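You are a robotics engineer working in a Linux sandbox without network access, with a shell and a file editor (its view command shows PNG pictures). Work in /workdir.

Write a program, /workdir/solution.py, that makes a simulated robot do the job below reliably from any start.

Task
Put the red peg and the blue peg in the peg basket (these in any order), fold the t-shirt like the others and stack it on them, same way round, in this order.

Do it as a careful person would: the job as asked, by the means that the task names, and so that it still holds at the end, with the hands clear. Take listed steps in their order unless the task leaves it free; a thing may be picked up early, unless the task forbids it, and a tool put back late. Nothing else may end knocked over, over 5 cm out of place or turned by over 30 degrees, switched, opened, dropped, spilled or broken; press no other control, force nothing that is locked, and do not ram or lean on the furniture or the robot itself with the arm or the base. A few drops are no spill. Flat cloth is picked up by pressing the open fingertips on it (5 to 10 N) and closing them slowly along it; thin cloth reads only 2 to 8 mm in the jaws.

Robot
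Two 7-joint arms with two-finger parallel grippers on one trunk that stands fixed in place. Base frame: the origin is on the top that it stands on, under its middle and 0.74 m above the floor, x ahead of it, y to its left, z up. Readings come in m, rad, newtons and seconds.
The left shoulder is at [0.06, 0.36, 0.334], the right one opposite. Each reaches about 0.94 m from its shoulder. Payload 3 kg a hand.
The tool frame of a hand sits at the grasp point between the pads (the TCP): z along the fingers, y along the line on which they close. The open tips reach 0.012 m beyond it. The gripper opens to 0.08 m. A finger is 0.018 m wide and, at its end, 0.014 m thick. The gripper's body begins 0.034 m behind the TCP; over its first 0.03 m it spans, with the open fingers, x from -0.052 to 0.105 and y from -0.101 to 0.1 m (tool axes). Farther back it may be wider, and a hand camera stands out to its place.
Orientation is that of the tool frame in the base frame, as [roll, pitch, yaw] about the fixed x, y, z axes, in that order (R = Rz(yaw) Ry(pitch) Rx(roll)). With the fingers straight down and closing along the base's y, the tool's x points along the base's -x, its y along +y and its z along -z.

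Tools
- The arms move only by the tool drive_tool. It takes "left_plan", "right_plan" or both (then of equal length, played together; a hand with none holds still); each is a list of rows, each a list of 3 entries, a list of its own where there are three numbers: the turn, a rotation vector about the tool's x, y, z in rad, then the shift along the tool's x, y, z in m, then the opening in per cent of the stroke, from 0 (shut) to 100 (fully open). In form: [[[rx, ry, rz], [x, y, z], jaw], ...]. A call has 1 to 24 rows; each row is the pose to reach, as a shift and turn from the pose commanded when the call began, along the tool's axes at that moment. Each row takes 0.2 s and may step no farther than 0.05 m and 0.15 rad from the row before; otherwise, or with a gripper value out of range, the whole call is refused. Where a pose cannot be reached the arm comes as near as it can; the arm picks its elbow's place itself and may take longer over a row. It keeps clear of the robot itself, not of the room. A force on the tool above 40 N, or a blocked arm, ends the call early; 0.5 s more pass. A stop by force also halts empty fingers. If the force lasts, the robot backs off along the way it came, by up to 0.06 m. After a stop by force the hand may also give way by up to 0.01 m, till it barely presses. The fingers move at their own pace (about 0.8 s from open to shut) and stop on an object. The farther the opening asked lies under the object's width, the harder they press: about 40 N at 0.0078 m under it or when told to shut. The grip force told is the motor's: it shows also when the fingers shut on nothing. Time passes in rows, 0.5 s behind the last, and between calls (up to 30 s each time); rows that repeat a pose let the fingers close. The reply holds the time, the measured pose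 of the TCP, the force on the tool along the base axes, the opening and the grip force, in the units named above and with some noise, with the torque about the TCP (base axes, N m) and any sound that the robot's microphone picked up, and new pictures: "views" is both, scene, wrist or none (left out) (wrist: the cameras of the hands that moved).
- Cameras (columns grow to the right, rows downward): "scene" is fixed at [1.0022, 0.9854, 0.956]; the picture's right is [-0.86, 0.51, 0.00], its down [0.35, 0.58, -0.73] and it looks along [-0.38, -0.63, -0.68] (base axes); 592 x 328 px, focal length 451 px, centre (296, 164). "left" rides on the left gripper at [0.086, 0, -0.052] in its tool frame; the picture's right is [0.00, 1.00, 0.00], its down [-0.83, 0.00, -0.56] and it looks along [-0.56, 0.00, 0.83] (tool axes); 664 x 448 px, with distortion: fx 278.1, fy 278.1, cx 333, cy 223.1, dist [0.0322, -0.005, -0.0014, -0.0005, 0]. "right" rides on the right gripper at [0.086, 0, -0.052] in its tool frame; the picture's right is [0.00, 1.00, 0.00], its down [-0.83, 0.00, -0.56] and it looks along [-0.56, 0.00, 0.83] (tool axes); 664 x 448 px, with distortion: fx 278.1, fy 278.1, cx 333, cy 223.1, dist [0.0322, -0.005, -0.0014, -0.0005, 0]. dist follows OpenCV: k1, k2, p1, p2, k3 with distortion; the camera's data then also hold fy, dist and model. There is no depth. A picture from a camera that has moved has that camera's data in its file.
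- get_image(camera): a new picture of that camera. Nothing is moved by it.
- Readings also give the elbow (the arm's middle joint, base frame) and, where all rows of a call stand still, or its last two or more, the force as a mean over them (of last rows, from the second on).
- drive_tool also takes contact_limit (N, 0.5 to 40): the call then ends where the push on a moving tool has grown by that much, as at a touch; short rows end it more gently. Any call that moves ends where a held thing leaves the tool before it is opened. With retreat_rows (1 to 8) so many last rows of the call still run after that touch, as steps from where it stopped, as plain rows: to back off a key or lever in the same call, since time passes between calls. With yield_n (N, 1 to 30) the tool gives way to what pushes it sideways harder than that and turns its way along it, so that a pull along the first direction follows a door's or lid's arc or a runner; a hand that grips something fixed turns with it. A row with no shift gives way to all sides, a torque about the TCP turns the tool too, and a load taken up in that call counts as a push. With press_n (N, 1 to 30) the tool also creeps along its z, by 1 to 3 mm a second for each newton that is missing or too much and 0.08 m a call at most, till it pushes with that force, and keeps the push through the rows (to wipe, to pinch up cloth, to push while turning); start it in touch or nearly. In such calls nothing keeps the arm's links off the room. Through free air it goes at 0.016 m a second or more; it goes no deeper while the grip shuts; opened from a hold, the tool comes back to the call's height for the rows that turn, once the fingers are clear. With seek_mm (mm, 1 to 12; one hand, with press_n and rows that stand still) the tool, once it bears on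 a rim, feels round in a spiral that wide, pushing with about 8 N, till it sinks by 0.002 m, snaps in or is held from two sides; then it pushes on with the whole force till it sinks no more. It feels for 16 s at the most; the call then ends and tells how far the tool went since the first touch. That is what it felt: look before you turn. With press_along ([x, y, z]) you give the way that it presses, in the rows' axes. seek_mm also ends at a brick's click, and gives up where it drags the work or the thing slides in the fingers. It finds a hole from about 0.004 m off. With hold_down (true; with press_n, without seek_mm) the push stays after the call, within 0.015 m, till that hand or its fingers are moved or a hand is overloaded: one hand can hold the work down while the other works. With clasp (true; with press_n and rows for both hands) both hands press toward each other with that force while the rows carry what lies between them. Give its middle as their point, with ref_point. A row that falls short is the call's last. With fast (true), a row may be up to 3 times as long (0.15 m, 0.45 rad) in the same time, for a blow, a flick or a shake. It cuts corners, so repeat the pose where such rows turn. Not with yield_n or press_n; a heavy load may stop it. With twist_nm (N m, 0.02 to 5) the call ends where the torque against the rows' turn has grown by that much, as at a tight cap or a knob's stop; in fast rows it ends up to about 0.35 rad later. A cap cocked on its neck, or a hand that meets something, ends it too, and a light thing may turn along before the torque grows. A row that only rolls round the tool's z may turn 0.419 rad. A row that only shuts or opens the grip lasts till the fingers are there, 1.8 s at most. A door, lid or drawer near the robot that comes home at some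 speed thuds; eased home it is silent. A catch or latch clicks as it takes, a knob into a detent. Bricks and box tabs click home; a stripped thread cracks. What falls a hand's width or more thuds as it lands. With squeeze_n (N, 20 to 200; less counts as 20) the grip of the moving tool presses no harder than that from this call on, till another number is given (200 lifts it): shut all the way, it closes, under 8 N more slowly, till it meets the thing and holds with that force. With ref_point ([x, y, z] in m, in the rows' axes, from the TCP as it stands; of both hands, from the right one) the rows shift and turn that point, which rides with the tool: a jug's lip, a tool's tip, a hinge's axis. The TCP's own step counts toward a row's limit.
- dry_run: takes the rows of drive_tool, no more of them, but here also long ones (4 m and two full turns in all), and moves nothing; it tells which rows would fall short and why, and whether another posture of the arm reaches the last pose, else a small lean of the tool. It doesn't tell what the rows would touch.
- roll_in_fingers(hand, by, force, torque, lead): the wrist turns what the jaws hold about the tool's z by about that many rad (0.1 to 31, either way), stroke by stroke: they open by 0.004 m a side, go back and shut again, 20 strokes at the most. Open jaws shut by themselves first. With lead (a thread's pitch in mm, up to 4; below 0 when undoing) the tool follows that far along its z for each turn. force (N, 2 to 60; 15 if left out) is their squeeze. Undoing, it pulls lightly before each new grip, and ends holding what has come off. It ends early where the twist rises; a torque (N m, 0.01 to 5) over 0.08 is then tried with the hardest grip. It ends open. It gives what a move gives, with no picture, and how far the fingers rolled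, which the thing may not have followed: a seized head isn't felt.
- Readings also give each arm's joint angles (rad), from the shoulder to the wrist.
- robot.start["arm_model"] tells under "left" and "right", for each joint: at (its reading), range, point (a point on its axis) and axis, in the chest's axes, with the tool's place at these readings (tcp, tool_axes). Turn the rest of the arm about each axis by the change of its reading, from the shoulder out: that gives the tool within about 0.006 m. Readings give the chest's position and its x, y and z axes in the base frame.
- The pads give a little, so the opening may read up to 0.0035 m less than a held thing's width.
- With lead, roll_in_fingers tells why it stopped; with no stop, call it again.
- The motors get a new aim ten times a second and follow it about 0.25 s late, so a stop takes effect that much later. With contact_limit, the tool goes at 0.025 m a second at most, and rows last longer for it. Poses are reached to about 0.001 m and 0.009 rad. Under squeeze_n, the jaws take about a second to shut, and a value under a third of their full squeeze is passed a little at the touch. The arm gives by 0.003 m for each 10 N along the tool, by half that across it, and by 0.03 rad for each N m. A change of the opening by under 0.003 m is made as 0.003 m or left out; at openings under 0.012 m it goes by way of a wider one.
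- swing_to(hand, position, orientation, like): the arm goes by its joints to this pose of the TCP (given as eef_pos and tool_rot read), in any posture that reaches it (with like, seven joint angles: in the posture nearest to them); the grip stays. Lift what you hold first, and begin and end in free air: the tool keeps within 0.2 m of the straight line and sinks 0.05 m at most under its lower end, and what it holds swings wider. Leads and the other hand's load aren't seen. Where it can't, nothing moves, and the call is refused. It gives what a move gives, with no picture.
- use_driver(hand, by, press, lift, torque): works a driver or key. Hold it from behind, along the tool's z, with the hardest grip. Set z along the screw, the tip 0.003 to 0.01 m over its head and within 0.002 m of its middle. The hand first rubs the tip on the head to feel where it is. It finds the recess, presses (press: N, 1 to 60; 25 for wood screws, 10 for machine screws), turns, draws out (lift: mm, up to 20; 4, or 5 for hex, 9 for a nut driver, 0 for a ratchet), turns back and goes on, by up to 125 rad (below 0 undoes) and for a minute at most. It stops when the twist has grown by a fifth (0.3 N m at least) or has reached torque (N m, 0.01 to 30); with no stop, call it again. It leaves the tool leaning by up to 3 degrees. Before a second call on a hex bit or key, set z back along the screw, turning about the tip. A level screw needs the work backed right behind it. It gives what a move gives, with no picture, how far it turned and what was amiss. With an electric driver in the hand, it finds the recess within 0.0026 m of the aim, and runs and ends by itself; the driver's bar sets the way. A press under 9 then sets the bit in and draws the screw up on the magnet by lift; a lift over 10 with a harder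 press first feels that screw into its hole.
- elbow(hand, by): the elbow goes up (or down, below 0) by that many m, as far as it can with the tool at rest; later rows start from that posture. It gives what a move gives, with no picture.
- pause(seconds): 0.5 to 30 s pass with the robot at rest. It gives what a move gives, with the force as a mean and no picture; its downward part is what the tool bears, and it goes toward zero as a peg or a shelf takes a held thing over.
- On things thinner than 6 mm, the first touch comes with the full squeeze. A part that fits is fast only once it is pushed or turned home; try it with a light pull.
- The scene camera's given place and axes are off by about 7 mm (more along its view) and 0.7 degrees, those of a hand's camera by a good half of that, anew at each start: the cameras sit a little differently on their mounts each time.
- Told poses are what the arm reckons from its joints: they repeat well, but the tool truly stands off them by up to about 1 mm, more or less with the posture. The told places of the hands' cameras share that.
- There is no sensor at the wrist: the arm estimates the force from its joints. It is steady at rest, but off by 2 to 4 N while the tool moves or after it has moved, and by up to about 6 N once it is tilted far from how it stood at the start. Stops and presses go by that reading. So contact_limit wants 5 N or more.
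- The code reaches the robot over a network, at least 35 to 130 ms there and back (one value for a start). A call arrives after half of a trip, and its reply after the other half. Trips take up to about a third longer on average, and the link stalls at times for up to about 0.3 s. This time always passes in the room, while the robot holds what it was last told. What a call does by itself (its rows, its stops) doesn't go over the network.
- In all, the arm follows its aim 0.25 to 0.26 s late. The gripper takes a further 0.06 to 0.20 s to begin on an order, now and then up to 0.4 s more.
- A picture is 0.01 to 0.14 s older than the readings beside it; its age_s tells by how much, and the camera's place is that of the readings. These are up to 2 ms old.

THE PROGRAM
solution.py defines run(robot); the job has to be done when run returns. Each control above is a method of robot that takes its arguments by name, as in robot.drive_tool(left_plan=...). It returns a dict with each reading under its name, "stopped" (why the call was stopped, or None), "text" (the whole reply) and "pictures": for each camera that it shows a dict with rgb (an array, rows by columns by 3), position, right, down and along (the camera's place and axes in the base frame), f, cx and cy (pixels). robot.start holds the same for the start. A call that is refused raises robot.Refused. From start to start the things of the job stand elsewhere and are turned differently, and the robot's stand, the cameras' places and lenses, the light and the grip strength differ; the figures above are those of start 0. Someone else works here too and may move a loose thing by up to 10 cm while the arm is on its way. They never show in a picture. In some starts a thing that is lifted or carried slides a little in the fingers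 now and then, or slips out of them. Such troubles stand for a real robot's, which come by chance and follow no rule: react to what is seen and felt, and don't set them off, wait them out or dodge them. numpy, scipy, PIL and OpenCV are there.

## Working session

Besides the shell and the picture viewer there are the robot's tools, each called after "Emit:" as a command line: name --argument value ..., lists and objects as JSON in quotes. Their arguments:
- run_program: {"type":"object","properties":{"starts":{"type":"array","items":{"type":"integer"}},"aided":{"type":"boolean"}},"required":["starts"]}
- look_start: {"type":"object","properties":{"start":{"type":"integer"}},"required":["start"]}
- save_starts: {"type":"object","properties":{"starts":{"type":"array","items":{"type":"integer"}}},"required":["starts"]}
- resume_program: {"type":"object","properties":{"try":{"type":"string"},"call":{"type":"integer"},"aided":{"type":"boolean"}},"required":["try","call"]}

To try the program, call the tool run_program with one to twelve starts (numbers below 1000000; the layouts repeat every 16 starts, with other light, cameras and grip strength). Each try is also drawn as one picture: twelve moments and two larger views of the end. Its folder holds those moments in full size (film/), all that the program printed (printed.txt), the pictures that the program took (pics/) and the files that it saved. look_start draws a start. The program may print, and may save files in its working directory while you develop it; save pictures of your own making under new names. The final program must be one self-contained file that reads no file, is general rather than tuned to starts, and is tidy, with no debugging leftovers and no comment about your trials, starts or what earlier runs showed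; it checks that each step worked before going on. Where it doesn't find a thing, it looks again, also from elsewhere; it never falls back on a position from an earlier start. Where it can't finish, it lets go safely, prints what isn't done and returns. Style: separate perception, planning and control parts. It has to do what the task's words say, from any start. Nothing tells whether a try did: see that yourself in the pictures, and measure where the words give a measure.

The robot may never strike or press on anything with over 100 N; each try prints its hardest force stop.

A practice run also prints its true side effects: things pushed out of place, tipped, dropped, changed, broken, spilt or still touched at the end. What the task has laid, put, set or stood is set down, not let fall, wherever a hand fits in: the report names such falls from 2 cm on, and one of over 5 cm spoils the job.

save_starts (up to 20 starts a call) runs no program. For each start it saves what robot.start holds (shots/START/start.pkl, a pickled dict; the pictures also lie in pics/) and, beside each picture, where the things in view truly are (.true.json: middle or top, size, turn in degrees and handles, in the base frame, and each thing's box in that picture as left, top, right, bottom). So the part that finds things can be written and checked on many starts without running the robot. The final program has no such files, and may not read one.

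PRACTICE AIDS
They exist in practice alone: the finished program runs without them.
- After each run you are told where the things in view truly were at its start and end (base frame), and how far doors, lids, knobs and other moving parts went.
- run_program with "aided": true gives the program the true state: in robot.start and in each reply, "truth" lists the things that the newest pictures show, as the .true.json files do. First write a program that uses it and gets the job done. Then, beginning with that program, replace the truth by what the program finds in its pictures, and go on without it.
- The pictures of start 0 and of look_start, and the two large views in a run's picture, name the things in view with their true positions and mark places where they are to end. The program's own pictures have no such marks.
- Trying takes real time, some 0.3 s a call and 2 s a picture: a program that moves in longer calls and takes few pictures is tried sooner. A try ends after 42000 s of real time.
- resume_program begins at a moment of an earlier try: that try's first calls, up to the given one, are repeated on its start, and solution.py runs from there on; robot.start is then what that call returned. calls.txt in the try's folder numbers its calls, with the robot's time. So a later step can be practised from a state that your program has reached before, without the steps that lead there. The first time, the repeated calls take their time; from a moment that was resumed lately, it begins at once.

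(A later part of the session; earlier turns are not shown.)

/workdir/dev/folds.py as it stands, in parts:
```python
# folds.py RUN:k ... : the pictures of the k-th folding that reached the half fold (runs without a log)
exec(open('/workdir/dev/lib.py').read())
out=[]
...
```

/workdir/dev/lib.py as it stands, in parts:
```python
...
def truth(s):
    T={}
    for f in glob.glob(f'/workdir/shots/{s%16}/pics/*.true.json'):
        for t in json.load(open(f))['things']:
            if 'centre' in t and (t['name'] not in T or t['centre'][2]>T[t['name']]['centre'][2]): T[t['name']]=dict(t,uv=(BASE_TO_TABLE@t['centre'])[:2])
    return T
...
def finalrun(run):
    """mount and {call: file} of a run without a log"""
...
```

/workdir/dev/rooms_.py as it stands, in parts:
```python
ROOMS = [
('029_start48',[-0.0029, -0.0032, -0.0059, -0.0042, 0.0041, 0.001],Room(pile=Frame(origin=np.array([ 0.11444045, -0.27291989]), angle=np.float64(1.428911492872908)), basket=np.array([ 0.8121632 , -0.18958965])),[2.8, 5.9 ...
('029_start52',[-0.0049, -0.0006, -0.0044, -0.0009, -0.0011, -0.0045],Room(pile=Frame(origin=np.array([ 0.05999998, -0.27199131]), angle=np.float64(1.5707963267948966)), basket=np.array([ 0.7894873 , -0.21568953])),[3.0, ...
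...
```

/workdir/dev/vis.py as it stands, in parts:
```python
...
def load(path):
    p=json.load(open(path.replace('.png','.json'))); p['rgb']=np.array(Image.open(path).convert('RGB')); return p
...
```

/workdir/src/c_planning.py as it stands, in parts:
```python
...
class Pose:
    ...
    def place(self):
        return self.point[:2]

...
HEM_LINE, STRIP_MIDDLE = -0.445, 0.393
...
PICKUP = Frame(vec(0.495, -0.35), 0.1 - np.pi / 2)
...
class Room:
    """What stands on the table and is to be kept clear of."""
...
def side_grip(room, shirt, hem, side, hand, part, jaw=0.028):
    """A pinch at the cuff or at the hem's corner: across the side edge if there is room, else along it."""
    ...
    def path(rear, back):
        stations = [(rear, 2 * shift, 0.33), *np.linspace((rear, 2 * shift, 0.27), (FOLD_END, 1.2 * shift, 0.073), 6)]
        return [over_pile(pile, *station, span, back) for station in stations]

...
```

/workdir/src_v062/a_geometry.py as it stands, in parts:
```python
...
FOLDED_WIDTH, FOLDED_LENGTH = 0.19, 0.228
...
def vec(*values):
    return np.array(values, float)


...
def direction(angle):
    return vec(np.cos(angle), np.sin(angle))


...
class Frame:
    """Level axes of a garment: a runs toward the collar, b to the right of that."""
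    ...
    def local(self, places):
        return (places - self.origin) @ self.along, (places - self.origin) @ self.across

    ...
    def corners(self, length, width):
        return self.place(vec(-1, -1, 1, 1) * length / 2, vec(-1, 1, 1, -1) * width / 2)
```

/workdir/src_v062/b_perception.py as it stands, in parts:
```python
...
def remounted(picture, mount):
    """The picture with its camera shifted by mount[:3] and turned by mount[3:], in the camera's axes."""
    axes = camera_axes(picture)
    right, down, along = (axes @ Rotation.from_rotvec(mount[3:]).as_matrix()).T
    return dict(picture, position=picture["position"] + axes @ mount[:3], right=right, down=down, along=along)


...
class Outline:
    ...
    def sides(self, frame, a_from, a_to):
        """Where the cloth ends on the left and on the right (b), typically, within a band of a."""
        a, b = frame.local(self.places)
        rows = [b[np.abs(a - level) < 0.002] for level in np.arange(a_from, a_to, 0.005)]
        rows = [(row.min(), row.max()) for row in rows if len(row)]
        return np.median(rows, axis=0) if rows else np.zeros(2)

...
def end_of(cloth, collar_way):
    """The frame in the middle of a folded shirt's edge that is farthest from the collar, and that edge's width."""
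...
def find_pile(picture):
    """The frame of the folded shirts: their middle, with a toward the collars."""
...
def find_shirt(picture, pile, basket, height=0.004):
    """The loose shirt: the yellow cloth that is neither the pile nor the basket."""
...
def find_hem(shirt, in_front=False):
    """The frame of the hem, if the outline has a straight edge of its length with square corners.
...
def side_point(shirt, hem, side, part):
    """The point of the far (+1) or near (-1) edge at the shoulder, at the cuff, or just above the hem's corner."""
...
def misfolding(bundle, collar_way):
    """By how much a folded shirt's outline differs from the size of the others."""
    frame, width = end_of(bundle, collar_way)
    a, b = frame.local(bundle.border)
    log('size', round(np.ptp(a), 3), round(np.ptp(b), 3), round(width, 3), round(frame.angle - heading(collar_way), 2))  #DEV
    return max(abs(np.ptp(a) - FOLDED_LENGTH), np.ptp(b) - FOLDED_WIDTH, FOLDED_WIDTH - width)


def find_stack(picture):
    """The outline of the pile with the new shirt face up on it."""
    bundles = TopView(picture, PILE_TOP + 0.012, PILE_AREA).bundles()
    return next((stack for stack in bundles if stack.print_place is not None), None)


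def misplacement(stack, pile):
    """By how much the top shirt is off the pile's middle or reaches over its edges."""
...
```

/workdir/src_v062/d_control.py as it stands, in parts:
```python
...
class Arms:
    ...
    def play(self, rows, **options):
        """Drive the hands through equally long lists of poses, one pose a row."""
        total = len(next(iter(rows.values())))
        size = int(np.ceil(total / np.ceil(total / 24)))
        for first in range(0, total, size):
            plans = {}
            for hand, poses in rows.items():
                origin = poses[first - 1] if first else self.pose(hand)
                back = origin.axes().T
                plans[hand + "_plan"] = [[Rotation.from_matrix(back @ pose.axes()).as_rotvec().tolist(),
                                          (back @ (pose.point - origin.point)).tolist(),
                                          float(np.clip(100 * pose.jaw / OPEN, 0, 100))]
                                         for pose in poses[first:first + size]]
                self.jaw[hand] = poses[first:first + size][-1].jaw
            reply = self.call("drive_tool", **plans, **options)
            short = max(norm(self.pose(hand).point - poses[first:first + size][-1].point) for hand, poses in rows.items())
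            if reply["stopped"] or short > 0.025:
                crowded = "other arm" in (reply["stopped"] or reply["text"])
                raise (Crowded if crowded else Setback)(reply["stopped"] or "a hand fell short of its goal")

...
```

View /workdir/view/a.png

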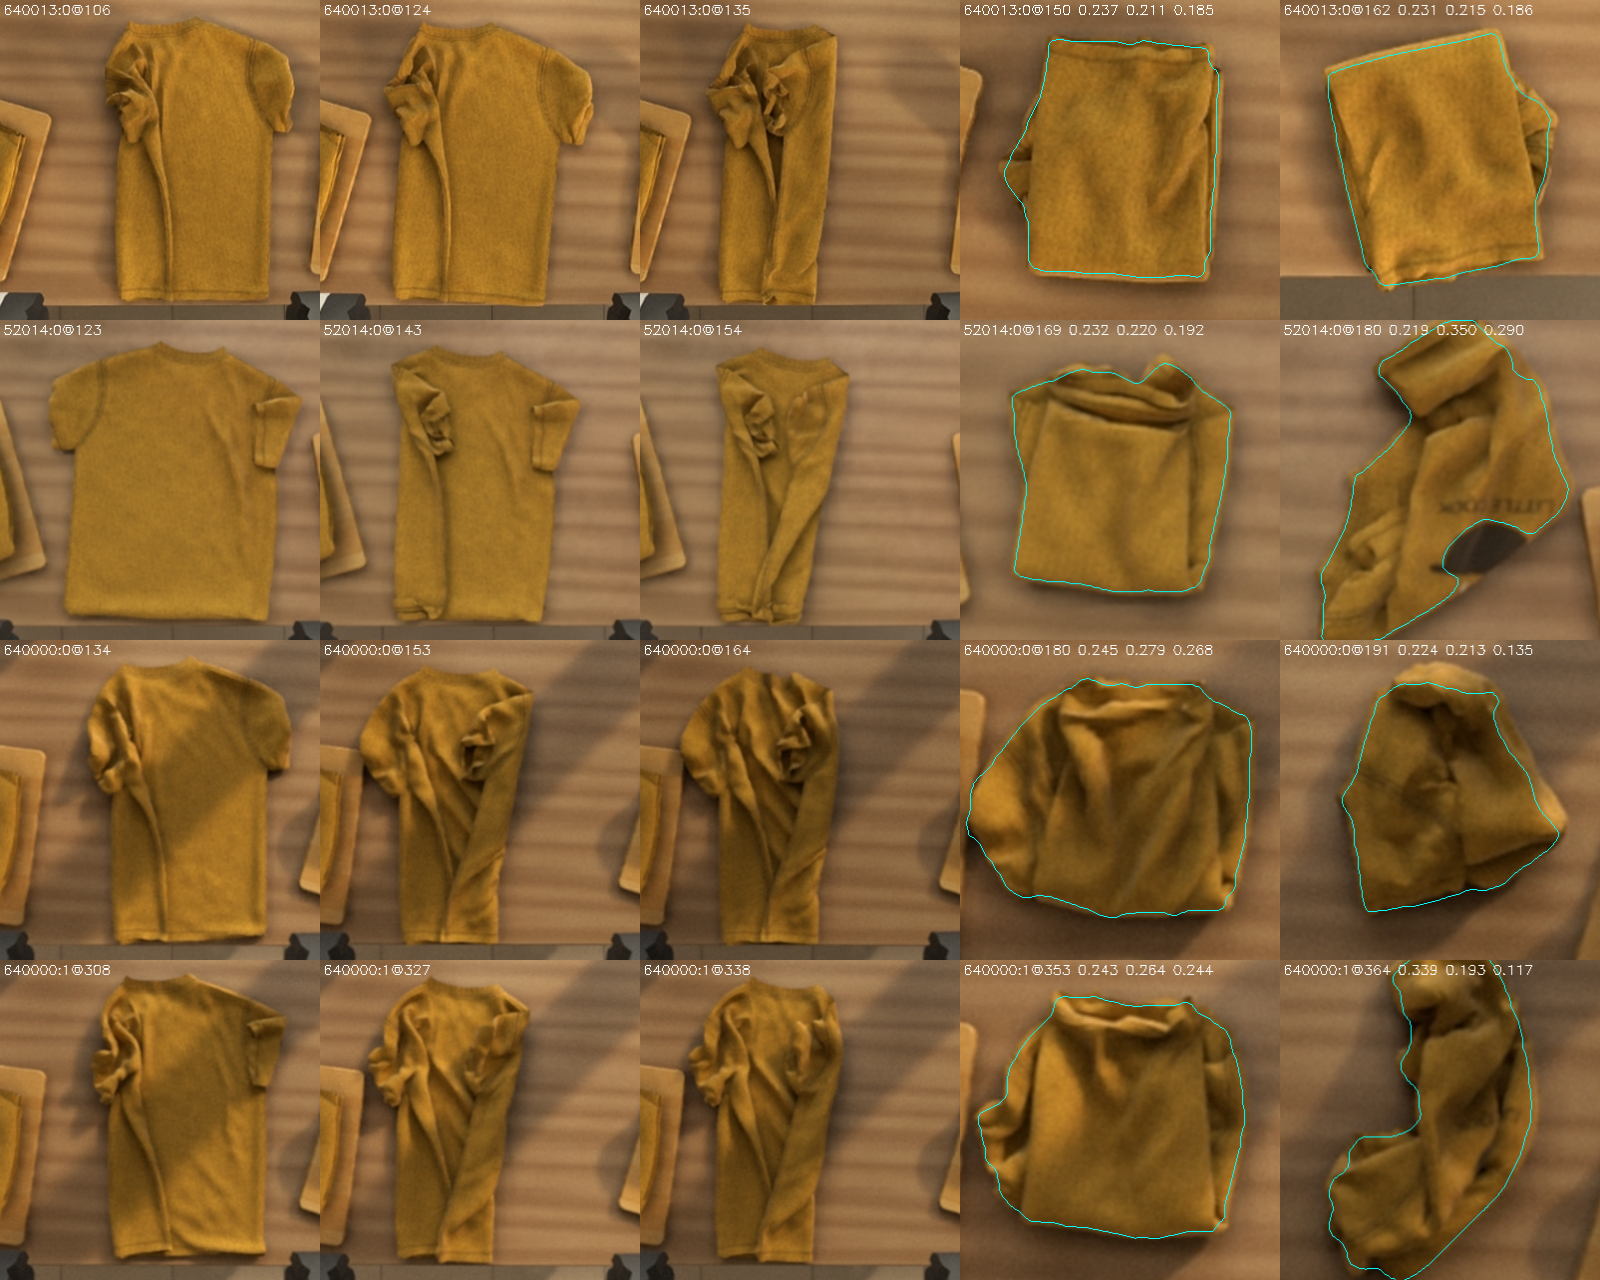

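View /workdir/view/b.png

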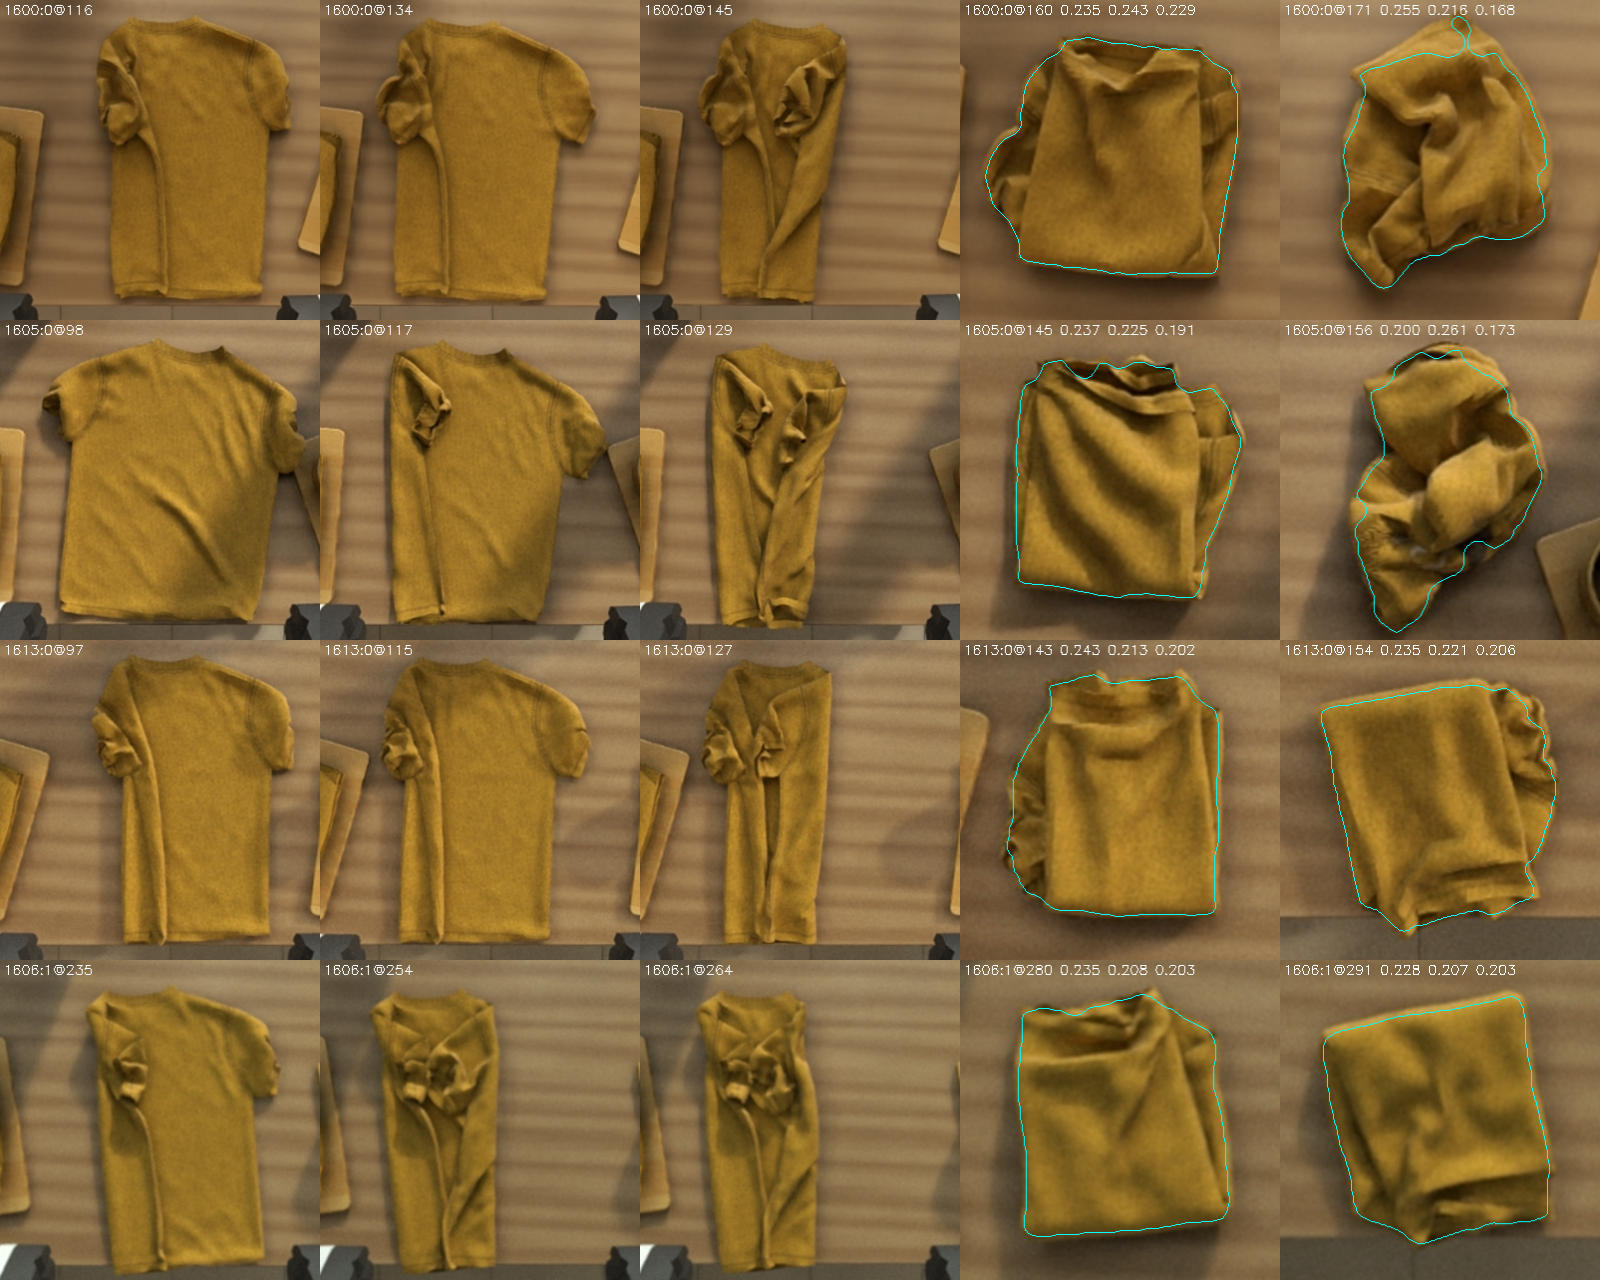

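```bash
cd /workdir; cat > /tmp/h9.py <<'EOF'
exec(open('/workdir/dev/lib.py').read())
import pickle
def bulge(c,fr,lo,hi):
    a,b=fr.local(c.border); s=c.sides(fr,lo,hi); return round(s[0]-b.min(),3), round(b.max()-s[1],3)
R={}
for d in sorted(glob.glob('/workdir/runs/06[23]_*'),key=lambda d:int(d.split('start')[1])%16):
    r=os.path.basename(d); m,room,F=finalrun(r); ns=sorted(F); R[r]=(m,room.pile.origin,room.pile.angle,room.basket,F)
    scs=[i for i,n in enumerate(ns) if 'scene' in F[n]][::2]
    for sc in scs:
        get=lambda i: find_shirt(remounted(load(F[ns[i]]),m),room.pile,room.basket)
        for i in range(sc-3,sc-9,-1):
            sh=get(i); hem=find_hem(sh,True)
            if hem and sh.area>0.145 and np.ptp(sh.sides(hem,0.02,0.07))>0.32: break
        g=side_grip(room,sh,hem,-1,'left','cuff'); e=side_point(sh,hem,-1,'cuff')
        t='L%2d %s m%.3f hem %.3f %.2f cuff %s grip %s %s'%(int(r[9:])%16,r[9:].ljust(6),room.middle,hem.origin[0],hem.angle-np.pi/2,np.round(e,3),g and (vec(*hem.local(g.place))-hem.local(e)).round(3), g and round(g.yaw,1))
        b=get(sc+2); fr,w=end_of(b,vec(0,1)); t+=' mis %.3f bulge %s'%(misfolding(b,vec(0,1)),bulge(b,fr,0.02,0.2))
        if sc==scs[-1] and r[9:]!='640002':
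            b=get(sc+4); fr,w=end_of(b,direction(PICKUP.angle)); t+=' %s'%(bulge(b,fr,0.02,0.2),)
            p=find_pile(remounted(load(F[ns[sc+3]]),m)); st=find_stack(remounted(load(F[ns[sc+5]]),m)); t+=' stack %.3f'%misplacement(st,p)
        print(t.replace('np.float64',''))
pickle.dump(R,open('/workdir/dev/finalruns.pkl','wb'))
EOF
python3 /tmp/h9.py
```

```text
L 0 1600   m0.461 hem 0.458 -0.04 cuff [ 0.256 -0.122] grip [0.    0.025] -3.2 mis 0.053 bulge ((0.025), (0.001))
L 0 1600   m0.461 hem 0.455 0.03 cuff [ 0.215 -0.092] grip [0.    0.004] -1.5 mis 0.011 bulge ((0.002), (0.002)) ((0.003), (0.002)) stack 0.010Traceback (most recent call last):
  File "/tmp/h9.py", line 14, in <module>
    g=side_grip(room,sh,hem,-1,'left','cuff'); e=side_point(sh,hem,-1,'cuff')
  File "<string>", line 749, in side_grip
AttributeError: 'NoneType' object has no attribute 'across'
```

```bash
cd /workdir; python3 - <<'EOF'
s=open('/tmp/h9.py').read()
s=s.replace("if hem and sh.area>0.145 and np.ptp(sh.sides(hem,0.02,0.07))>0.32: break","if hem and np.ptp(sh.sides(hem,0.02,0.07))>0.315: break")
s=s.replace("hem=find_hem(sh,True)","hem=find_hem(sh) or find_hem(sh,True)")
open('/tmp/h9.py','w').write(s)
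EOF
python3 /tmp/h9.py
```

```text
L 0 1600   m0.461 hem 0.458 -0.04 cuff [ 0.256 -0.122] grip [0.    0.025] -3.2 mis 0.053 bulge ((0.025), (0.001))
L 0 1600   m0.461 hem 0.532 -3.35 cuff [ 0.618 -0.364] grip [0.    0.004] -1.8 mis 0.011 bulge ((0.002), (0.002)) ((0.003), (0.002)) stack 0.010
L 0 640000 m0.462 hem 0.512 -3.29 cuff [ 0.63  -0.356] grip [0.    0.004] -1.7 mis 0.089 bulge ((0.017), (0.004))
L 0 640000 m0.462 hem 0.463 0.03 cuff [ 0.246 -0.132] grip [0.   0.04] -3.0 mis 0.074 bulge ((0.023), (0.003))
L 0 640000 m0.462 hem 0.466 0.02 cuff [ 0.254 -0.12 ] grip [0.    0.025] -3.1 mis 0.013 bulge ((0.004), (0.003)) ((0.004), (0.003)) stack 0.010
L 1 1601   m0.462 hem 0.628 1.57 cuff [ 0.368 -0.328] grip [0.    0.004] -3.1 mis 0.008 bulge ((0.003), (0.002)) ((0.002), (0.0)) stack 0.008
L 2 640002 m0.450 hem 0.449 0.00 cuff [ 0.228 -0.132] grip [0.   0.01] -3.1 mis 0.008 bulge ((0.005), (0.002))
L 2 640002 m0.450 hem 0.447 0.06 cuff [ 0.22 -0.14] grip [-0.     0.025] -3.2 mis 0.006 bulge ((0.01), (0.002))
L 2 52002  m0.450 hem 0.500 -3.29 cuff [ 0.622 -0.364] grip [0.    0.004] -1.7 mis 0.012 bulge ((0.003), (0.002)) ((0.005), (0.003)) stack 0.018
L 3 1603   m0.450 hem 0.447 -0.02 cuff [ 0.248 -0.1  ] grip [0.    0.004] -1.6 mis 0.013 bulge ((0.005), (0.004)) ((0.002), (0.005)) stack 0.017
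L 4 1604   m0.450 hem 0.447 -0.00 cuff [ 0.244 -0.104] grip [0.    0.004] -1.7 mis 0.017 bulge ((0.006), (0.003)) ((0.005), (0.001)) stack 0.014
L 5 1605   m0.450 hem 0.455 -0.03 cuff [ 0.254 -0.092] grip [-0.015  0.009] -1.6 mis 0.035 bulge ((0.005), (0.011))
L 5 1605   m0.450 hem 0.450 0.03 cuff [ 0.24  -0.132] grip [0.   0.01] -2.7 mis 0.025 bulge ((0.009), (0.003)) ((0.01), (0.003)) stack 0.013
L 5 640005 m0.450 hem 0.446 0.01 cuff [ 0.22  -0.134] grip [0.    0.025] -2.8 mis 0.011 bulge ((0.009), (0.003)) ((0.011), (0.003)) stack 0.012
L 6 640006 m0.450 hem 0.541 -3.33 cuff [ 0.62  -0.354] grip [0.    0.004] -1.8 mis 0.010 bulge ((0.007), (0.002))
L 6 640006 m0.450 hem 0.447 0.01 cuff [ 0.228 -0.116] grip [0.   0.01] -3.1 mis 0.008 bulge ((0.002), (0.002)) ((0.001), (0.001)) stack 0.013
L 6 1606   m0.450 hem 0.447 0.02 cuff [ 0.238 -0.128] grip [0.    0.004] -1.4 mis 0.013 bulge ((0.011), (0.002))
L 6 1606   m0.450 hem 0.451 -3.30 cuff [ 0.562 -0.378] grip [0.    0.004] -1.7 mis 0.018 bulge ((0.006), (0.002)) ((0.003), (0.002)) stack 0.016
L 7 1607   m0.450 hem 0.444 -0.03 cuff [ 0.237 -0.136] grip [0.    0.004] -1.7 mis 0.006 bulge ((0.007), (0.003)) ((0.005), (0.002)) stack 0.014
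L 8 52008  m0.450 hem 0.499 -3.30 cuff [ 0.622 -0.378] grip [0.    0.004] -1.7 mis 0.020 bulge ((0.003), (0.003)) ((0.002), (0.003)) stack 0.013
L 8 640008 m0.450 hem 0.452 0.02 cuff [ 0.232 -0.128] grip [0.   0.01] -2.7 mis 0.011 bulge ((0.003), (0.003)) ((0.003), (0.004)) stack 0.011
L 9 1609   m0.451 hem 0.487 -3.26 cuff [ 0.606 -0.336] grip [0.    0.004] -1.7 mis 0.013 bulge ((0.01), (0.002)) ((0.016), (0.001)) stack 0.021
L10 1610   m0.450 hem 0.446 0.04 cuff [ 0.234 -0.136] grip [0.    0.004] -1.5 mis 0.013 bulge ((0.007), (0.002)) ((0.004), (0.002)) stack 0.016
L11 1611   m0.470 hem 0.571 1.56 cuff [ 0.308 -0.424] grip [-0.     0.004] -3.2 mis 0.010 bulge ((0.006), (0.004)) ((0.003), (0.004)) stack 0.014
L12 52012  m0.450 hem 0.451 0.01 cuff [ 0.242 -0.13 ] grip [0.   0.01] -3.0 mis 0.017 bulge ((0.002), (0.005)) ((0.005), (0.005)) stack 0.011
L12 640012 m0.450 hem 0.447 0.01 cuff [ 0.245 -0.102] grip [0.    0.004] -1.7 mis 0.019 bulge ((0.003), (0.004)) ((0.001), (0.005)) stack 0.012
L13 640013 m0.470 hem 0.466 -0.02 cuff [ 0.266 -0.122] grip [0.    0.025] -3.2 mis 0.021 bulge ((0.021), (0.002)) ((0.021), (0.001)) stack 0.017
L13 1613   m0.466 hem 0.465 -0.00 cuff [ 0.258 -0.124] grip [0.    0.025] -3.3 mis 0.023 bulge ((0.006), (0.004))
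L13 1613   m0.466 hem 0.467 -0.04 cuff [ 0.272 -0.124] grip [0.   0.01] -3.2 mis 0.013 bulge ((0.004), (0.004)) ((0.003), (0.004)) stack 0.009
L14 52014  m0.462 hem 0.465 -0.03 cuff [ 0.266 -0.114] grip [0.    0.004] -1.6 mis 0.030 bulge ((0.016), (0.003))
L14 52014  m0.462 hem 0.459 -0.00 cuff [ 0.251 -0.144] grip [-0.     0.004] -1.6 mis 0.011 bulge ((0.009), (0.004)) ((0.005), (0.004)) stack 0.007
L14 640014 m0.463 hem 0.513 -3.32 cuff [ 0.634 -0.368] grip [0.    0.004] -1.8 mis 0.022 bulge ((0.007), (0.004)) ((0.003), (0.002)) stack 0.016
L15 1615   m0.450 hem 0.448 -0.03 cuff [ 0.252 -0.116] grip [0.    0.004] -1.6 mis 0.009 bulge ((0.002), (0.001)) ((0.003), (0.002)) stack 0.018
```

```bash
cd /workdir; cat > /tmp/h10.py <<'EOF'
exec(open('/workdir/dev/lib.py').read())
import pickle
R=pickle.load(open('/workdir/dev/finalruns.pkl','rb'))
hem=Frame(vec(0.46,HEM_LINE),np.pi/2)
for r,(m,o,ang,basket,F) in R.items():
    room=Room(Frame(o,ang),basket); row=[]
    for v in (-0.105,-0.135):
        s=''
        for u in np.arange(0.22,0.305,0.01):
            side_point=lambda *a: vec(u,v)
            g=side_grip(room,None,hem,-1,'left','cuff')
            d=g and g.place-vec(u,v)
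            s+='x' if g is None else 'd' if d[1]<-0.005 else '.' if d[0]<0.006 else 'o' if d[0]<0.015 else 'D'
        row.append(s)
    T=truth(int(r[9:])); pb=T.get('peg board')
    print('L%2d'%(int(r[9:])%16),row,'middle %.3f pile_end %.3f collar corner %s board corner %s basket %s'%(room.middle,room.pile.corners(FOLDED_LENGTH,FOLDED_WIDTH)[:,0].max(),room.pile.place(.114,.095).round(3),room.pile.place(.15,.125).round(3),basket.round(3)), pb and (pb['uv'].round(3),pb.get('size'),pb.get('turn')))
EOF
python3 /tmp/h10.py
```

```text
L 0 ['x........', 'ddDDDoo..'] middle 0.461 pile_end 0.218 collar corner [ 0.218 -0.172] board corner [ 0.252 -0.14 ] basket [ 0.812 -0.189] None
L 0 ['x........', 'ddDDDoo..'] middle 0.462 pile_end 0.219 collar corner [ 0.219 -0.173] board corner [ 0.254 -0.141] basket [ 0.814 -0.187] None
L 1 ['o........', 'oo.......'] middle 0.462 pile_end 0.219 collar corner [ 0.165 -0.141] board corner [ 0.185 -0.099] basket [ 0.765 -0.18 ] None
L 2 ['Doo......', 'Dooo.....'] middle 0.450 pile_end 0.184 collar corner [ 0.184 -0.132] board corner [ 0.214 -0.096] basket [ 0.813 -0.203] None
L 2 ['Doo......', 'Doo......'] middle 0.450 pile_end 0.182 collar corner [ 0.182 -0.134] board corner [ 0.212 -0.098] basket [ 0.815 -0.203] None
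L 3 ['.........', '.........'] middle 0.450 pile_end 0.170 collar corner [ 0.17  -0.199] board corner [ 0.213 -0.18 ] basket [ 0.75  -0.189] (array([ 0.764, -0.254]), [0.14, 0.28, 0.01], None)
L 4 ['.........', '.........'] middle 0.450 pile_end 0.150 collar corner [ 0.15  -0.159] board corner [ 0.18  -0.123] basket [ 0.791 -0.214] (array([ 0.812, -0.281]), [0.14, 0.28, 0.01], None)
L 5 ['.........', 'Dooo.....'] middle 0.450 pile_end 0.185 collar corner [ 0.185 -0.17 ] board corner [ 0.218 -0.136] basket [ 0.751 -0.207] (array([ 0.775, -0.272]), [0.14, 0.28, 0.01], None)
L 5 ['.........', 'Dooo.....'] middle 0.450 pile_end 0.184 collar corner [ 0.184 -0.169] board corner [ 0.216 -0.135] basket [ 0.75  -0.207] (array([ 0.775, -0.272]), [0.14, 0.28, 0.01], None)
L 6 ['o........', 'oo.......'] middle 0.450 pile_end 0.197 collar corner [ 0.159 -0.12 ] board corner [ 0.183 -0.08 ] basket [ 0.799 -0.179] (array([ 0.812, -0.245]), [0.14, 0.28, 0.01], None)
L 6 ['o........', 'oo.......'] middle 0.450 pile_end 0.197 collar corner [ 0.16  -0.119] board corner [ 0.183 -0.079] basket [ 0.798 -0.18 ] (array([ 0.812, -0.245]), [0.14, 0.28, 0.01], None)
L 7 ['.........', 'Do.......'] middle 0.450 pile_end 0.185 collar corner [ 0.185 -0.18 ] board corner [ 0.227 -0.158] basket [ 0.753 -0.209] (array([ 0.764, -0.276]), [0.14, 0.28, 0.01], None)
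L 8 ['.........', 'Doo......'] middle 0.450 pile_end 0.191 collar corner [ 0.182 -0.168] board corner [ 0.211 -0.131] basket [ 0.758 -0.195] None
L 8 ['.........', 'Doo......'] middle 0.450 pile_end 0.190 collar corner [ 0.181 -0.168] board corner [ 0.209 -0.131] basket [ 0.757 -0.195] None
L 9 ['Doo......', 'Dooo.....'] middle 0.451 pile_end 0.208 collar corner [ 0.182 -0.123] board corner [ 0.208 -0.084] basket [ 0.797 -0.185] None
L10 ['.........', '.........'] middle 0.450 pile_end 0.083 collar corner [ 0.083 -0.13 ] board corner [ 0.113 -0.094] basket [ 0.802 -0.199] None
L11 ['.........', 'xxxDD....'] middle 0.470 pile_end 0.247 collar corner [ 0.247 -0.198] board corner [ 0.288 -0.176] basket [ 0.764 -0.16 ] None
L12 ['.........', 'Dooo.....'] middle 0.450 pile_end 0.183 collar corner [ 0.183 -0.159] board corner [ 0.216 -0.126] basket [ 0.816 -0.181] None
L12 ['.........', 'Dooo.....'] middle 0.450 pile_end 0.186 collar corner [ 0.186 -0.16 ] board corner [ 0.22  -0.128] basket [ 0.816 -0.18 ] None
L13 ['xDD......', 'xxdDDDo..'] middle 0.470 pile_end 0.227 collar corner [ 0.227 -0.171] board corner [ 0.266 -0.145] basket [ 0.798 -0.211] None
L13 ['xd.......', 'xdDDDoo..'] middle 0.466 pile_end 0.223 collar corner [ 0.223 -0.168] board corner [ 0.261 -0.141] basket [ 0.798 -0.212] None
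L14 ['o........', 'oo.......'] middle 0.462 pile_end 0.219 collar corner [ 0.164 -0.137] board corner [ 0.184 -0.095] basket [ 0.789 -0.2  ] (array([ 0.801, -0.268]), [0.14, 0.28, 0.01], None)
L14 ['o........', 'oo.......'] middle 0.463 pile_end 0.220 collar corner [ 0.164 -0.138] board corner [ 0.185 -0.096] basket [ 0.789 -0.2  ] (array([ 0.801, -0.268]), [0.14, 0.28, 0.01], None)
L15 ['.........', '.........'] middle 0.450 pile_end 0.134 collar corner [ 0.078 -0.124] board corner [ 0.099 -0.082] basket [ 0.798 -0.166] None
```

```bash
cd /workdir; for f in runs/04[57]*/log.txt runs/059*/log.txt runs/06[01]*/log.txt; do grep -q "STOP.*force" $f && { echo $f; grep -B3 -A1 "STOP.*[4-9][0-9] N" $f | sed 's/drive_tool //; s/ r:\[[^]]*\] y[-0-9.]* o[0-9.]* \(F[^ ]*\) q[^ ]*/ r\1/' | cut -c1-220; }; done
```

```text
runs/045_start77/log.txt
158 t=308.4 l:[0.252,-0.11,0.02] y-1.58 o27.7 F[0,1,2] q[1.4,0.4,-0.6,2.9,-0.7,-0.3,0.7] rF[-2,-2,2]
159 t=309.1 l:[0.252,-0.11,0.018] y-1.58 o27.9 F[-2,1,6] q[1.4,0.4,-0.6,2.9,-0.7,-0.3,0.7] rF[-1,-1,1]
160 t=310.1 l:[0.252,-0.11,0.016] y-1.57 o28.1 F[-4,4,30] q[1.4,0.4,-0.6,2.9,-0.6,-0.3,0.7] rF[-2,2,5]
161 t=311.0 l:[0.253,-0.112,0.017] y-1.56 o3.2 F[0,0,3] q[1.4,0.4,-0.6,2.9,-0.6,-0.3,0.7] rF[-1,1,2] STOP stopped in row 1 (left hand): the force on the tool passed its limit at 48 N (the readings are from after the stop
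162 t=311.8 l:[0.253,-0.112,0.017] y-1.56 o3.2 F[0,0,4] q[1.4,0.4,-0.6,2.9,-0.6,-0.3,0.7] rF[-1,0,2]
runs/045_start78/log.txt
516 t=1142.0 l:[0.264,-0.127,0.027] y-1.57 o28.1 F[-1,-2,2] q[0.8,0.3,0.0,2.7,0.4,0.4,-0.3] rF[1,2,5]
517 t=1142.8 l:[0.265,-0.126,0.022] y-1.58 o28.1 F[-1,1,1] q[0.8,0.3,0.1,2.7,0.4,0.3,-0.3] rF[1,1,2]
518 t=1143.6 l:[0.265,-0.126,0.019] y-1.57 o28.0 F[-1,-2,3] q[0.8,0.3,0.1,2.7,0.4,0.3,-0.3] rF[0,2,4]
519 t=1144.8 l:[0.266,-0.127,0.019] y-1.57 o28.0 F[-1,-1,4] q[0.8,0.3,0.0,2.7,0.4,0.3,-0.2] rF[-1,2,5] STOP stopped in row 1 (left hand): the force on the tool passed its limit at 50 N (the readings are from after the st
# 519 setback stopped in row 1 (left hand): the force on the tool passed its limit at 50 N (the readings are from after the stop); the commanded pose is now the measured one
runs/045_start80/log.txt
148 t=294.4 l:[0.259,-0.12,0.02] y-1.61 o27.6 F[-1,2,1] q[0.4,0.4,0.2,2.6,-2.0,0.0,1.8] rF[0,0,2]
149 t=295.2 l:[0.259,-0.12,0.017] y-1.60 o27.6 F[-1,2,1] q[0.4,0.4,0.2,2.6,-2.0,0.1,1.8] rF[-1,0,2]
150 t=296.0 l:[0.26,-0.12,0.015] y-1.61 o27.3 F[-3,2,24] q[0.4,0.4,0.2,2.6,-2.0,0.1,1.8] rF[-2,-2,12]
151 t=298.1 l:[0.261,-0.12,0.016] y-1.60 o2.6 F[0,1,9] q[0.4,0.4,0.2,2.6,-2.0,0.1,1.7] rF[0,0,3] STOP stopped in row 1 (left hand): the force on the tool passed its limit at 49 N (the readings are from after the stop); t
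152 t=299.0 l:[0.261,-0.12,0.016] y-1.61 o2.6 F[-1,2,8] q[0.4,0.4,0.2,2.6,-2.0,0.1,1.7] rF[0,0,2]
runs/045_start83/log.txt
88 t=174.5 l:[0.665,-0.304,0.02] y-0.51 o54.8 F[0,-1,1] q[0.2,0.8,0.0,1.8,-0.2,0.7,0.6] rF[2,1,-2]
89 t=175.3 l:[0.665,-0.305,0.018] y-0.52 o54.6 F[3,-1,2] q[0.2,0.8,0.0,1.8,-0.2,0.6,0.6] rF[1,3,-1]
90 t=176.1 l:[0.665,-0.305,0.018] y-0.51 o54.6 F[-1,-1,10] q[0.2,0.8,0.0,1.8,-0.2,0.6,0.6] rF[-2,-4,10]
91 t=177.1 l:[0.665,-0.306,0.017] y-0.51 o16.9 F[0,0,0] q[0.2,0.8,0.0,1.8,-0.2,0.6,0.6] rF[2,0,0] STOP stopped in row 1 (right hand): the force on the tool passed its limit at 40 N (the readings are from after the stop);
92 t=178.4 l:[0.665,-0.306,0.017] y-0.51 o3.1 F[0,0,0] q[0.2,0.8,0.0,1.8,-0.2,0.6,0.6] rF[2,2,-3]
runs/059_start91/log.txt
195 t=416.4 l:[0.277,-0.219,0.044] y-3.10 o40.0 F[1,-1,-1] q[0.5,0.3,0.3,2.6,0.2,0.2,-1.8] rF[0,-1,-1]
196 t=417.6 l:[0.279,-0.218,0.026] y-3.10 o39.8 F[1,-1,3] q[0.5,0.4,0.3,2.6,0.2,0.2,-1.8] rF[0,0,0]
197 t=418.4 l:[0.279,-0.219,0.025] y-3.11 o40.2 F[-3,-2,22] q[0.5,0.4,0.3,2.6,0.2,0.2,-1.7] rF[0,0,2]
198 t=419.2 l:[0.28,-0.219,0.025] y-3.11 o40.1 F[1,-2,6] q[0.5,0.4,0.3,2.6,0.2,0.2,-1.7] rF[-1,-1,0] STOP stopped in row 1 (left hand): the force on the tool passed its limit at 51 N (the readings are from after the stop
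199 t=420.0 l:[0.28,-0.219,0.025] y-3.11 o40.0 F[-1,-1,2] q[0.5,0.4,0.3,2.6,0.2,0.2,-1.7] rF[-1,-3,9]
--
317 t=718.5 l:[0.692,-0.109,0.023] y-0.51 o55.0 F[-1,-2,5] q[0.1,0.6,-0.3,2.5,-0.3,-0.2,0.5] rF[0,-1,-2]
318 t=719.9 l:[0.693,-0.109,0.022] y-0.51 o55.2 F[-6,-4,14] q[0.1,0.6,-0.3,2.5,-0.4,-0.3,0.5] rF[1,-1,-2]
319 t=720.6 l:[0.693,-0.109,0.022] y-0.51 o55.2 F[-6,-4,14] q[0.1,0.6,-0.3,2.5,-0.4,-0.3,0.5] rF[-1,-2,5]
320 t=723.8 l:[0.693,-0.109,0.027] y-0.51 o4.6 F[-2,-2,2] q[0.1,0.5,-0.3,2.5,-0.4,-0.2,0.5] rF[2,-1,0] STOP stopped in row 1 (left hand): the force on the tool passed its limit at 49 N (the readings are from after the st
321 t=724.6 l:[0.693,-0.109,0.026] y-0.51 o4.6 F[-4,-2,6] q[0.1,0.5,-0.3,2.5,-0.4,-0.2,0.5] rF[2,-1,0]
runs/059_start93/log.txt
runs/059_start95/log.txt
runs/059_start99/log.txt
runs/060_start103/log.txt
97 t=194.6 l:[0.233,-0.19,0.025] y-2.66 o55.1 F[0,0,1] q[0.7,0.4,0.3,2.7,0.3,0.1,-1.2] rF[-1,-2,0]
98 t=195.4 l:[0.232,-0.189,0.023] y-2.66 o55.1 F[1,0,2] q[0.7,0.4,0.2,2.7,0.2,0.1,-1.2] rF[-2,-1,0]
99 t=196.2 l:[0.232,-0.19,0.021] y-2.66 o55.6 F[-1,2,25] q[0.7,0.4,0.2,2.6,0.2,0.1,-1.2] rF[-2,-1,0]
100 t=197.1 l:[0.231,-0.187,0.021] y-2.66 o25.0 F[-2,0,0] q[0.7,0.4,0.3,2.6,0.3,0.2,-1.2] rF[-2,0,0] STOP stopped in row 1 (left hand): the force on the tool passed its limit at 47 N (the readings are from after the stop
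101 t=197.9 l:[0.232,-0.189,0.021] y-2.66 o2.3 F[0,0,-1] q[0.7,0.4,0.3,2.6,0.3,0.1,-1.2] rF[-2,0,0]
runs/060_start107/log.txt
runs/060_start94/log.txt
184 t=403.1 l:[0.252,-0.128,0.021] y-1.57 o27.9 F[1,1,2] q[0.9,0.3,0.1,2.8,0.6,0.2,-0.4] rF[2,-2,2]
185 t=403.8 l:[0.252,-0.128,0.019] y-1.56 o27.6 F[-1,1,5] q[0.9,0.3,0.1,2.8,0.6,0.2,-0.4] rF[1,-1,2]
186 t=404.5 l:[0.252,-0.128,0.019] y-1.56 o27.6 F[0,-1,5] q[0.9,0.3,0.1,2.8,0.6,0.2,-0.4] rF[-1,-1,8]
187 t=405.2 l:[0.252,-0.129,0.019] y-1.56 o26.7 F[0,0,4] q[0.9,0.3,0.1,2.8,0.6,0.2,-0.4] rF[0,-1,4] STOP stopped in row 1 (left hand): the force on the tool passed its limit at 67 N (the readings are from after the stop)
188 t=406.4 l:[0.252,-0.128,0.018] y-1.56 o2.8 F[0,1,3] q[0.9,0.3,0.1,2.8,0.6,0.2,-0.4] rF[0,-1,5]
runs/060_start97/log.txt
runs/061_start104/log.txt
runs/061_start106/log.txt
172 t=372.8 l:[0.576,-0.333,0.02] y-3.82 o55.0 F[0,-1,1] q[0.2,0.7,0.1,1.9,-0.1,0.5,-2.6] rF[2,3,0]
173 t=373.5 l:[0.576,-0.335,0.015] y-3.81 o55.0 F[0,-1,1] q[0.2,0.7,0.1,1.9,-0.1,0.5,-2.6] rF[3,0,4]
174 t=374.3 l:[0.575,-0.334,0.014] y-3.82 o55.0 F[0,-1,4] q[0.2,0.7,0.1,1.9,-0.1,0.5,-2.6] rF[-1,-1,12]
175 t=375.3 l:[0.576,-0.334,0.015] y-3.82 o4.4 F[1,-1,2] q[0.2,0.7,0.1,1.9,-0.2,0.5,-2.6] rF[1,2,0] STOP stopped in row 1 (right hand): the force on the tool passed its limit at 48 N (the readings are from after the stop
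176 t=376.0 l:[0.576,-0.334,0.014] y-3.82 o4.4 F[1,-1,2] q[0.2,0.7,0.1,1.9,-0.2,0.5,-2.6] rF[1,2,0]
runs/061_start108/log.txt
391 t=895.9 l:[0.252,-0.201,0.021] y-3.15 o39.9 F[0,0,-1] q[0.7,0.4,0.2,2.6,0.5,0.2,-1.9] rF[-1,0,0]
392 t=896.7 l:[0.251,-0.201,0.018] y-3.14 o39.9 F[1,-1,4] q[0.7,0.4,0.2,2.6,0.4,0.1,-1.9] rF[-1,1,3]
393 t=897.4 l:[0.252,-0.202,0.018] y-3.15 o39.8 F[0,-1,6] q[0.7,0.4,0.2,2.6,0.4,0.1,-1.9] rF[-3,-1,12]
394 t=898.0 l:[0.252,-0.203,0.018] y-3.16 o4.3 F[1,-1,1] q[0.7,0.4,0.2,2.6,0.4,0.1,-1.9] rF[-1,0,3] STOP stopped in row 1 (left hand): the force on the tool passed its limit at 52 N (the readings are from after the stop)
395 t=898.8 l:[0.252,-0.203,0.018] y-3.16 o4.3 F[1,-1,3] q[0.7,0.4,0.2,2.6,0.4,0.1,-1.9] rF[0,0,3]
--
510 t=1160.7 l:[0.499,-0.024,0.02] y-1.57 o28.3 F[0,0,0] q[0.2,0.3,-0.1,2.8,-0.4,0.2,-0.3] rF[0,-2,-1]
511 t=1161.5 l:[0.497,-0.024,0.018] y-1.57 o28.1 F[0,1,2] q[0.2,0.3,-0.2,2.8,-0.4,0.2,-0.3] rF[0,-2,-1]
512 t=1162.2 l:[0.498,-0.025,0.017] y-1.58 o28.3 F[-1,0,5] q[0.2,0.3,-0.2,2.8,-0.4,0.2,-0.3] rF[0,-2,-2]
513 t=1163.1 l:[0.497,-0.026,0.017] y-1.58 o25.3 F[2,0,5] q[0.2,0.3,-0.2,2.8,-0.4,0.2,-0.3] rF[0,-2,-1] STOP stopped in row 1 (left hand): the force on the tool passed its limit at 52 N (the readings are from after the s
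514 t=1164.3 l:[0.497,-0.026,0.017] y-1.58 o3.1 F[0,-2,4] q[0.2,0.3,-0.2,2.8,-0.4,0.2,-0.3] rF[0,-2,0]
runs/061_start98/log.txt
100 t=196.7 l:[0.258,-0.11,0.026] y-2.80 o28.3 F[0,-1,0] q[0.5,0.3,0.2,2.8,-1.0,0.2,-0.3] rF[2,0,1]
101 t=197.4 l:[0.258,-0.109,0.02] y-2.80 o28.3 F[0,-1,-1] q[0.6,0.3,0.2,2.8,-1.0,0.2,-0.3] rF[2,-1,1]
102 t=198.2 l:[0.258,-0.109,0.017] y-2.80 o28.3 F[0,-1,0] q[0.6,0.3,0.2,2.8,-1.0,0.2,-0.2] rF[1,-1,0]
103 t=199.4 l:[0.258,-0.11,0.017] y-2.79 o28.3 F[-1,-1,1] q[0.6,0.3,0.2,2.8,-1.0,0.2,-0.2] rF[0,0,2] STOP stopped in row 1 (left hand): the force on the tool passed its limit at 59 N (the readings are from after the stop
104 t=205.0 l:[0.258,-0.111,0.016] y-2.80 o3.1 F[1,-1,5] q[0.6,0.3,0.2,2.8,-1.0,0.2,-0.2] rF[1,0,1]
```

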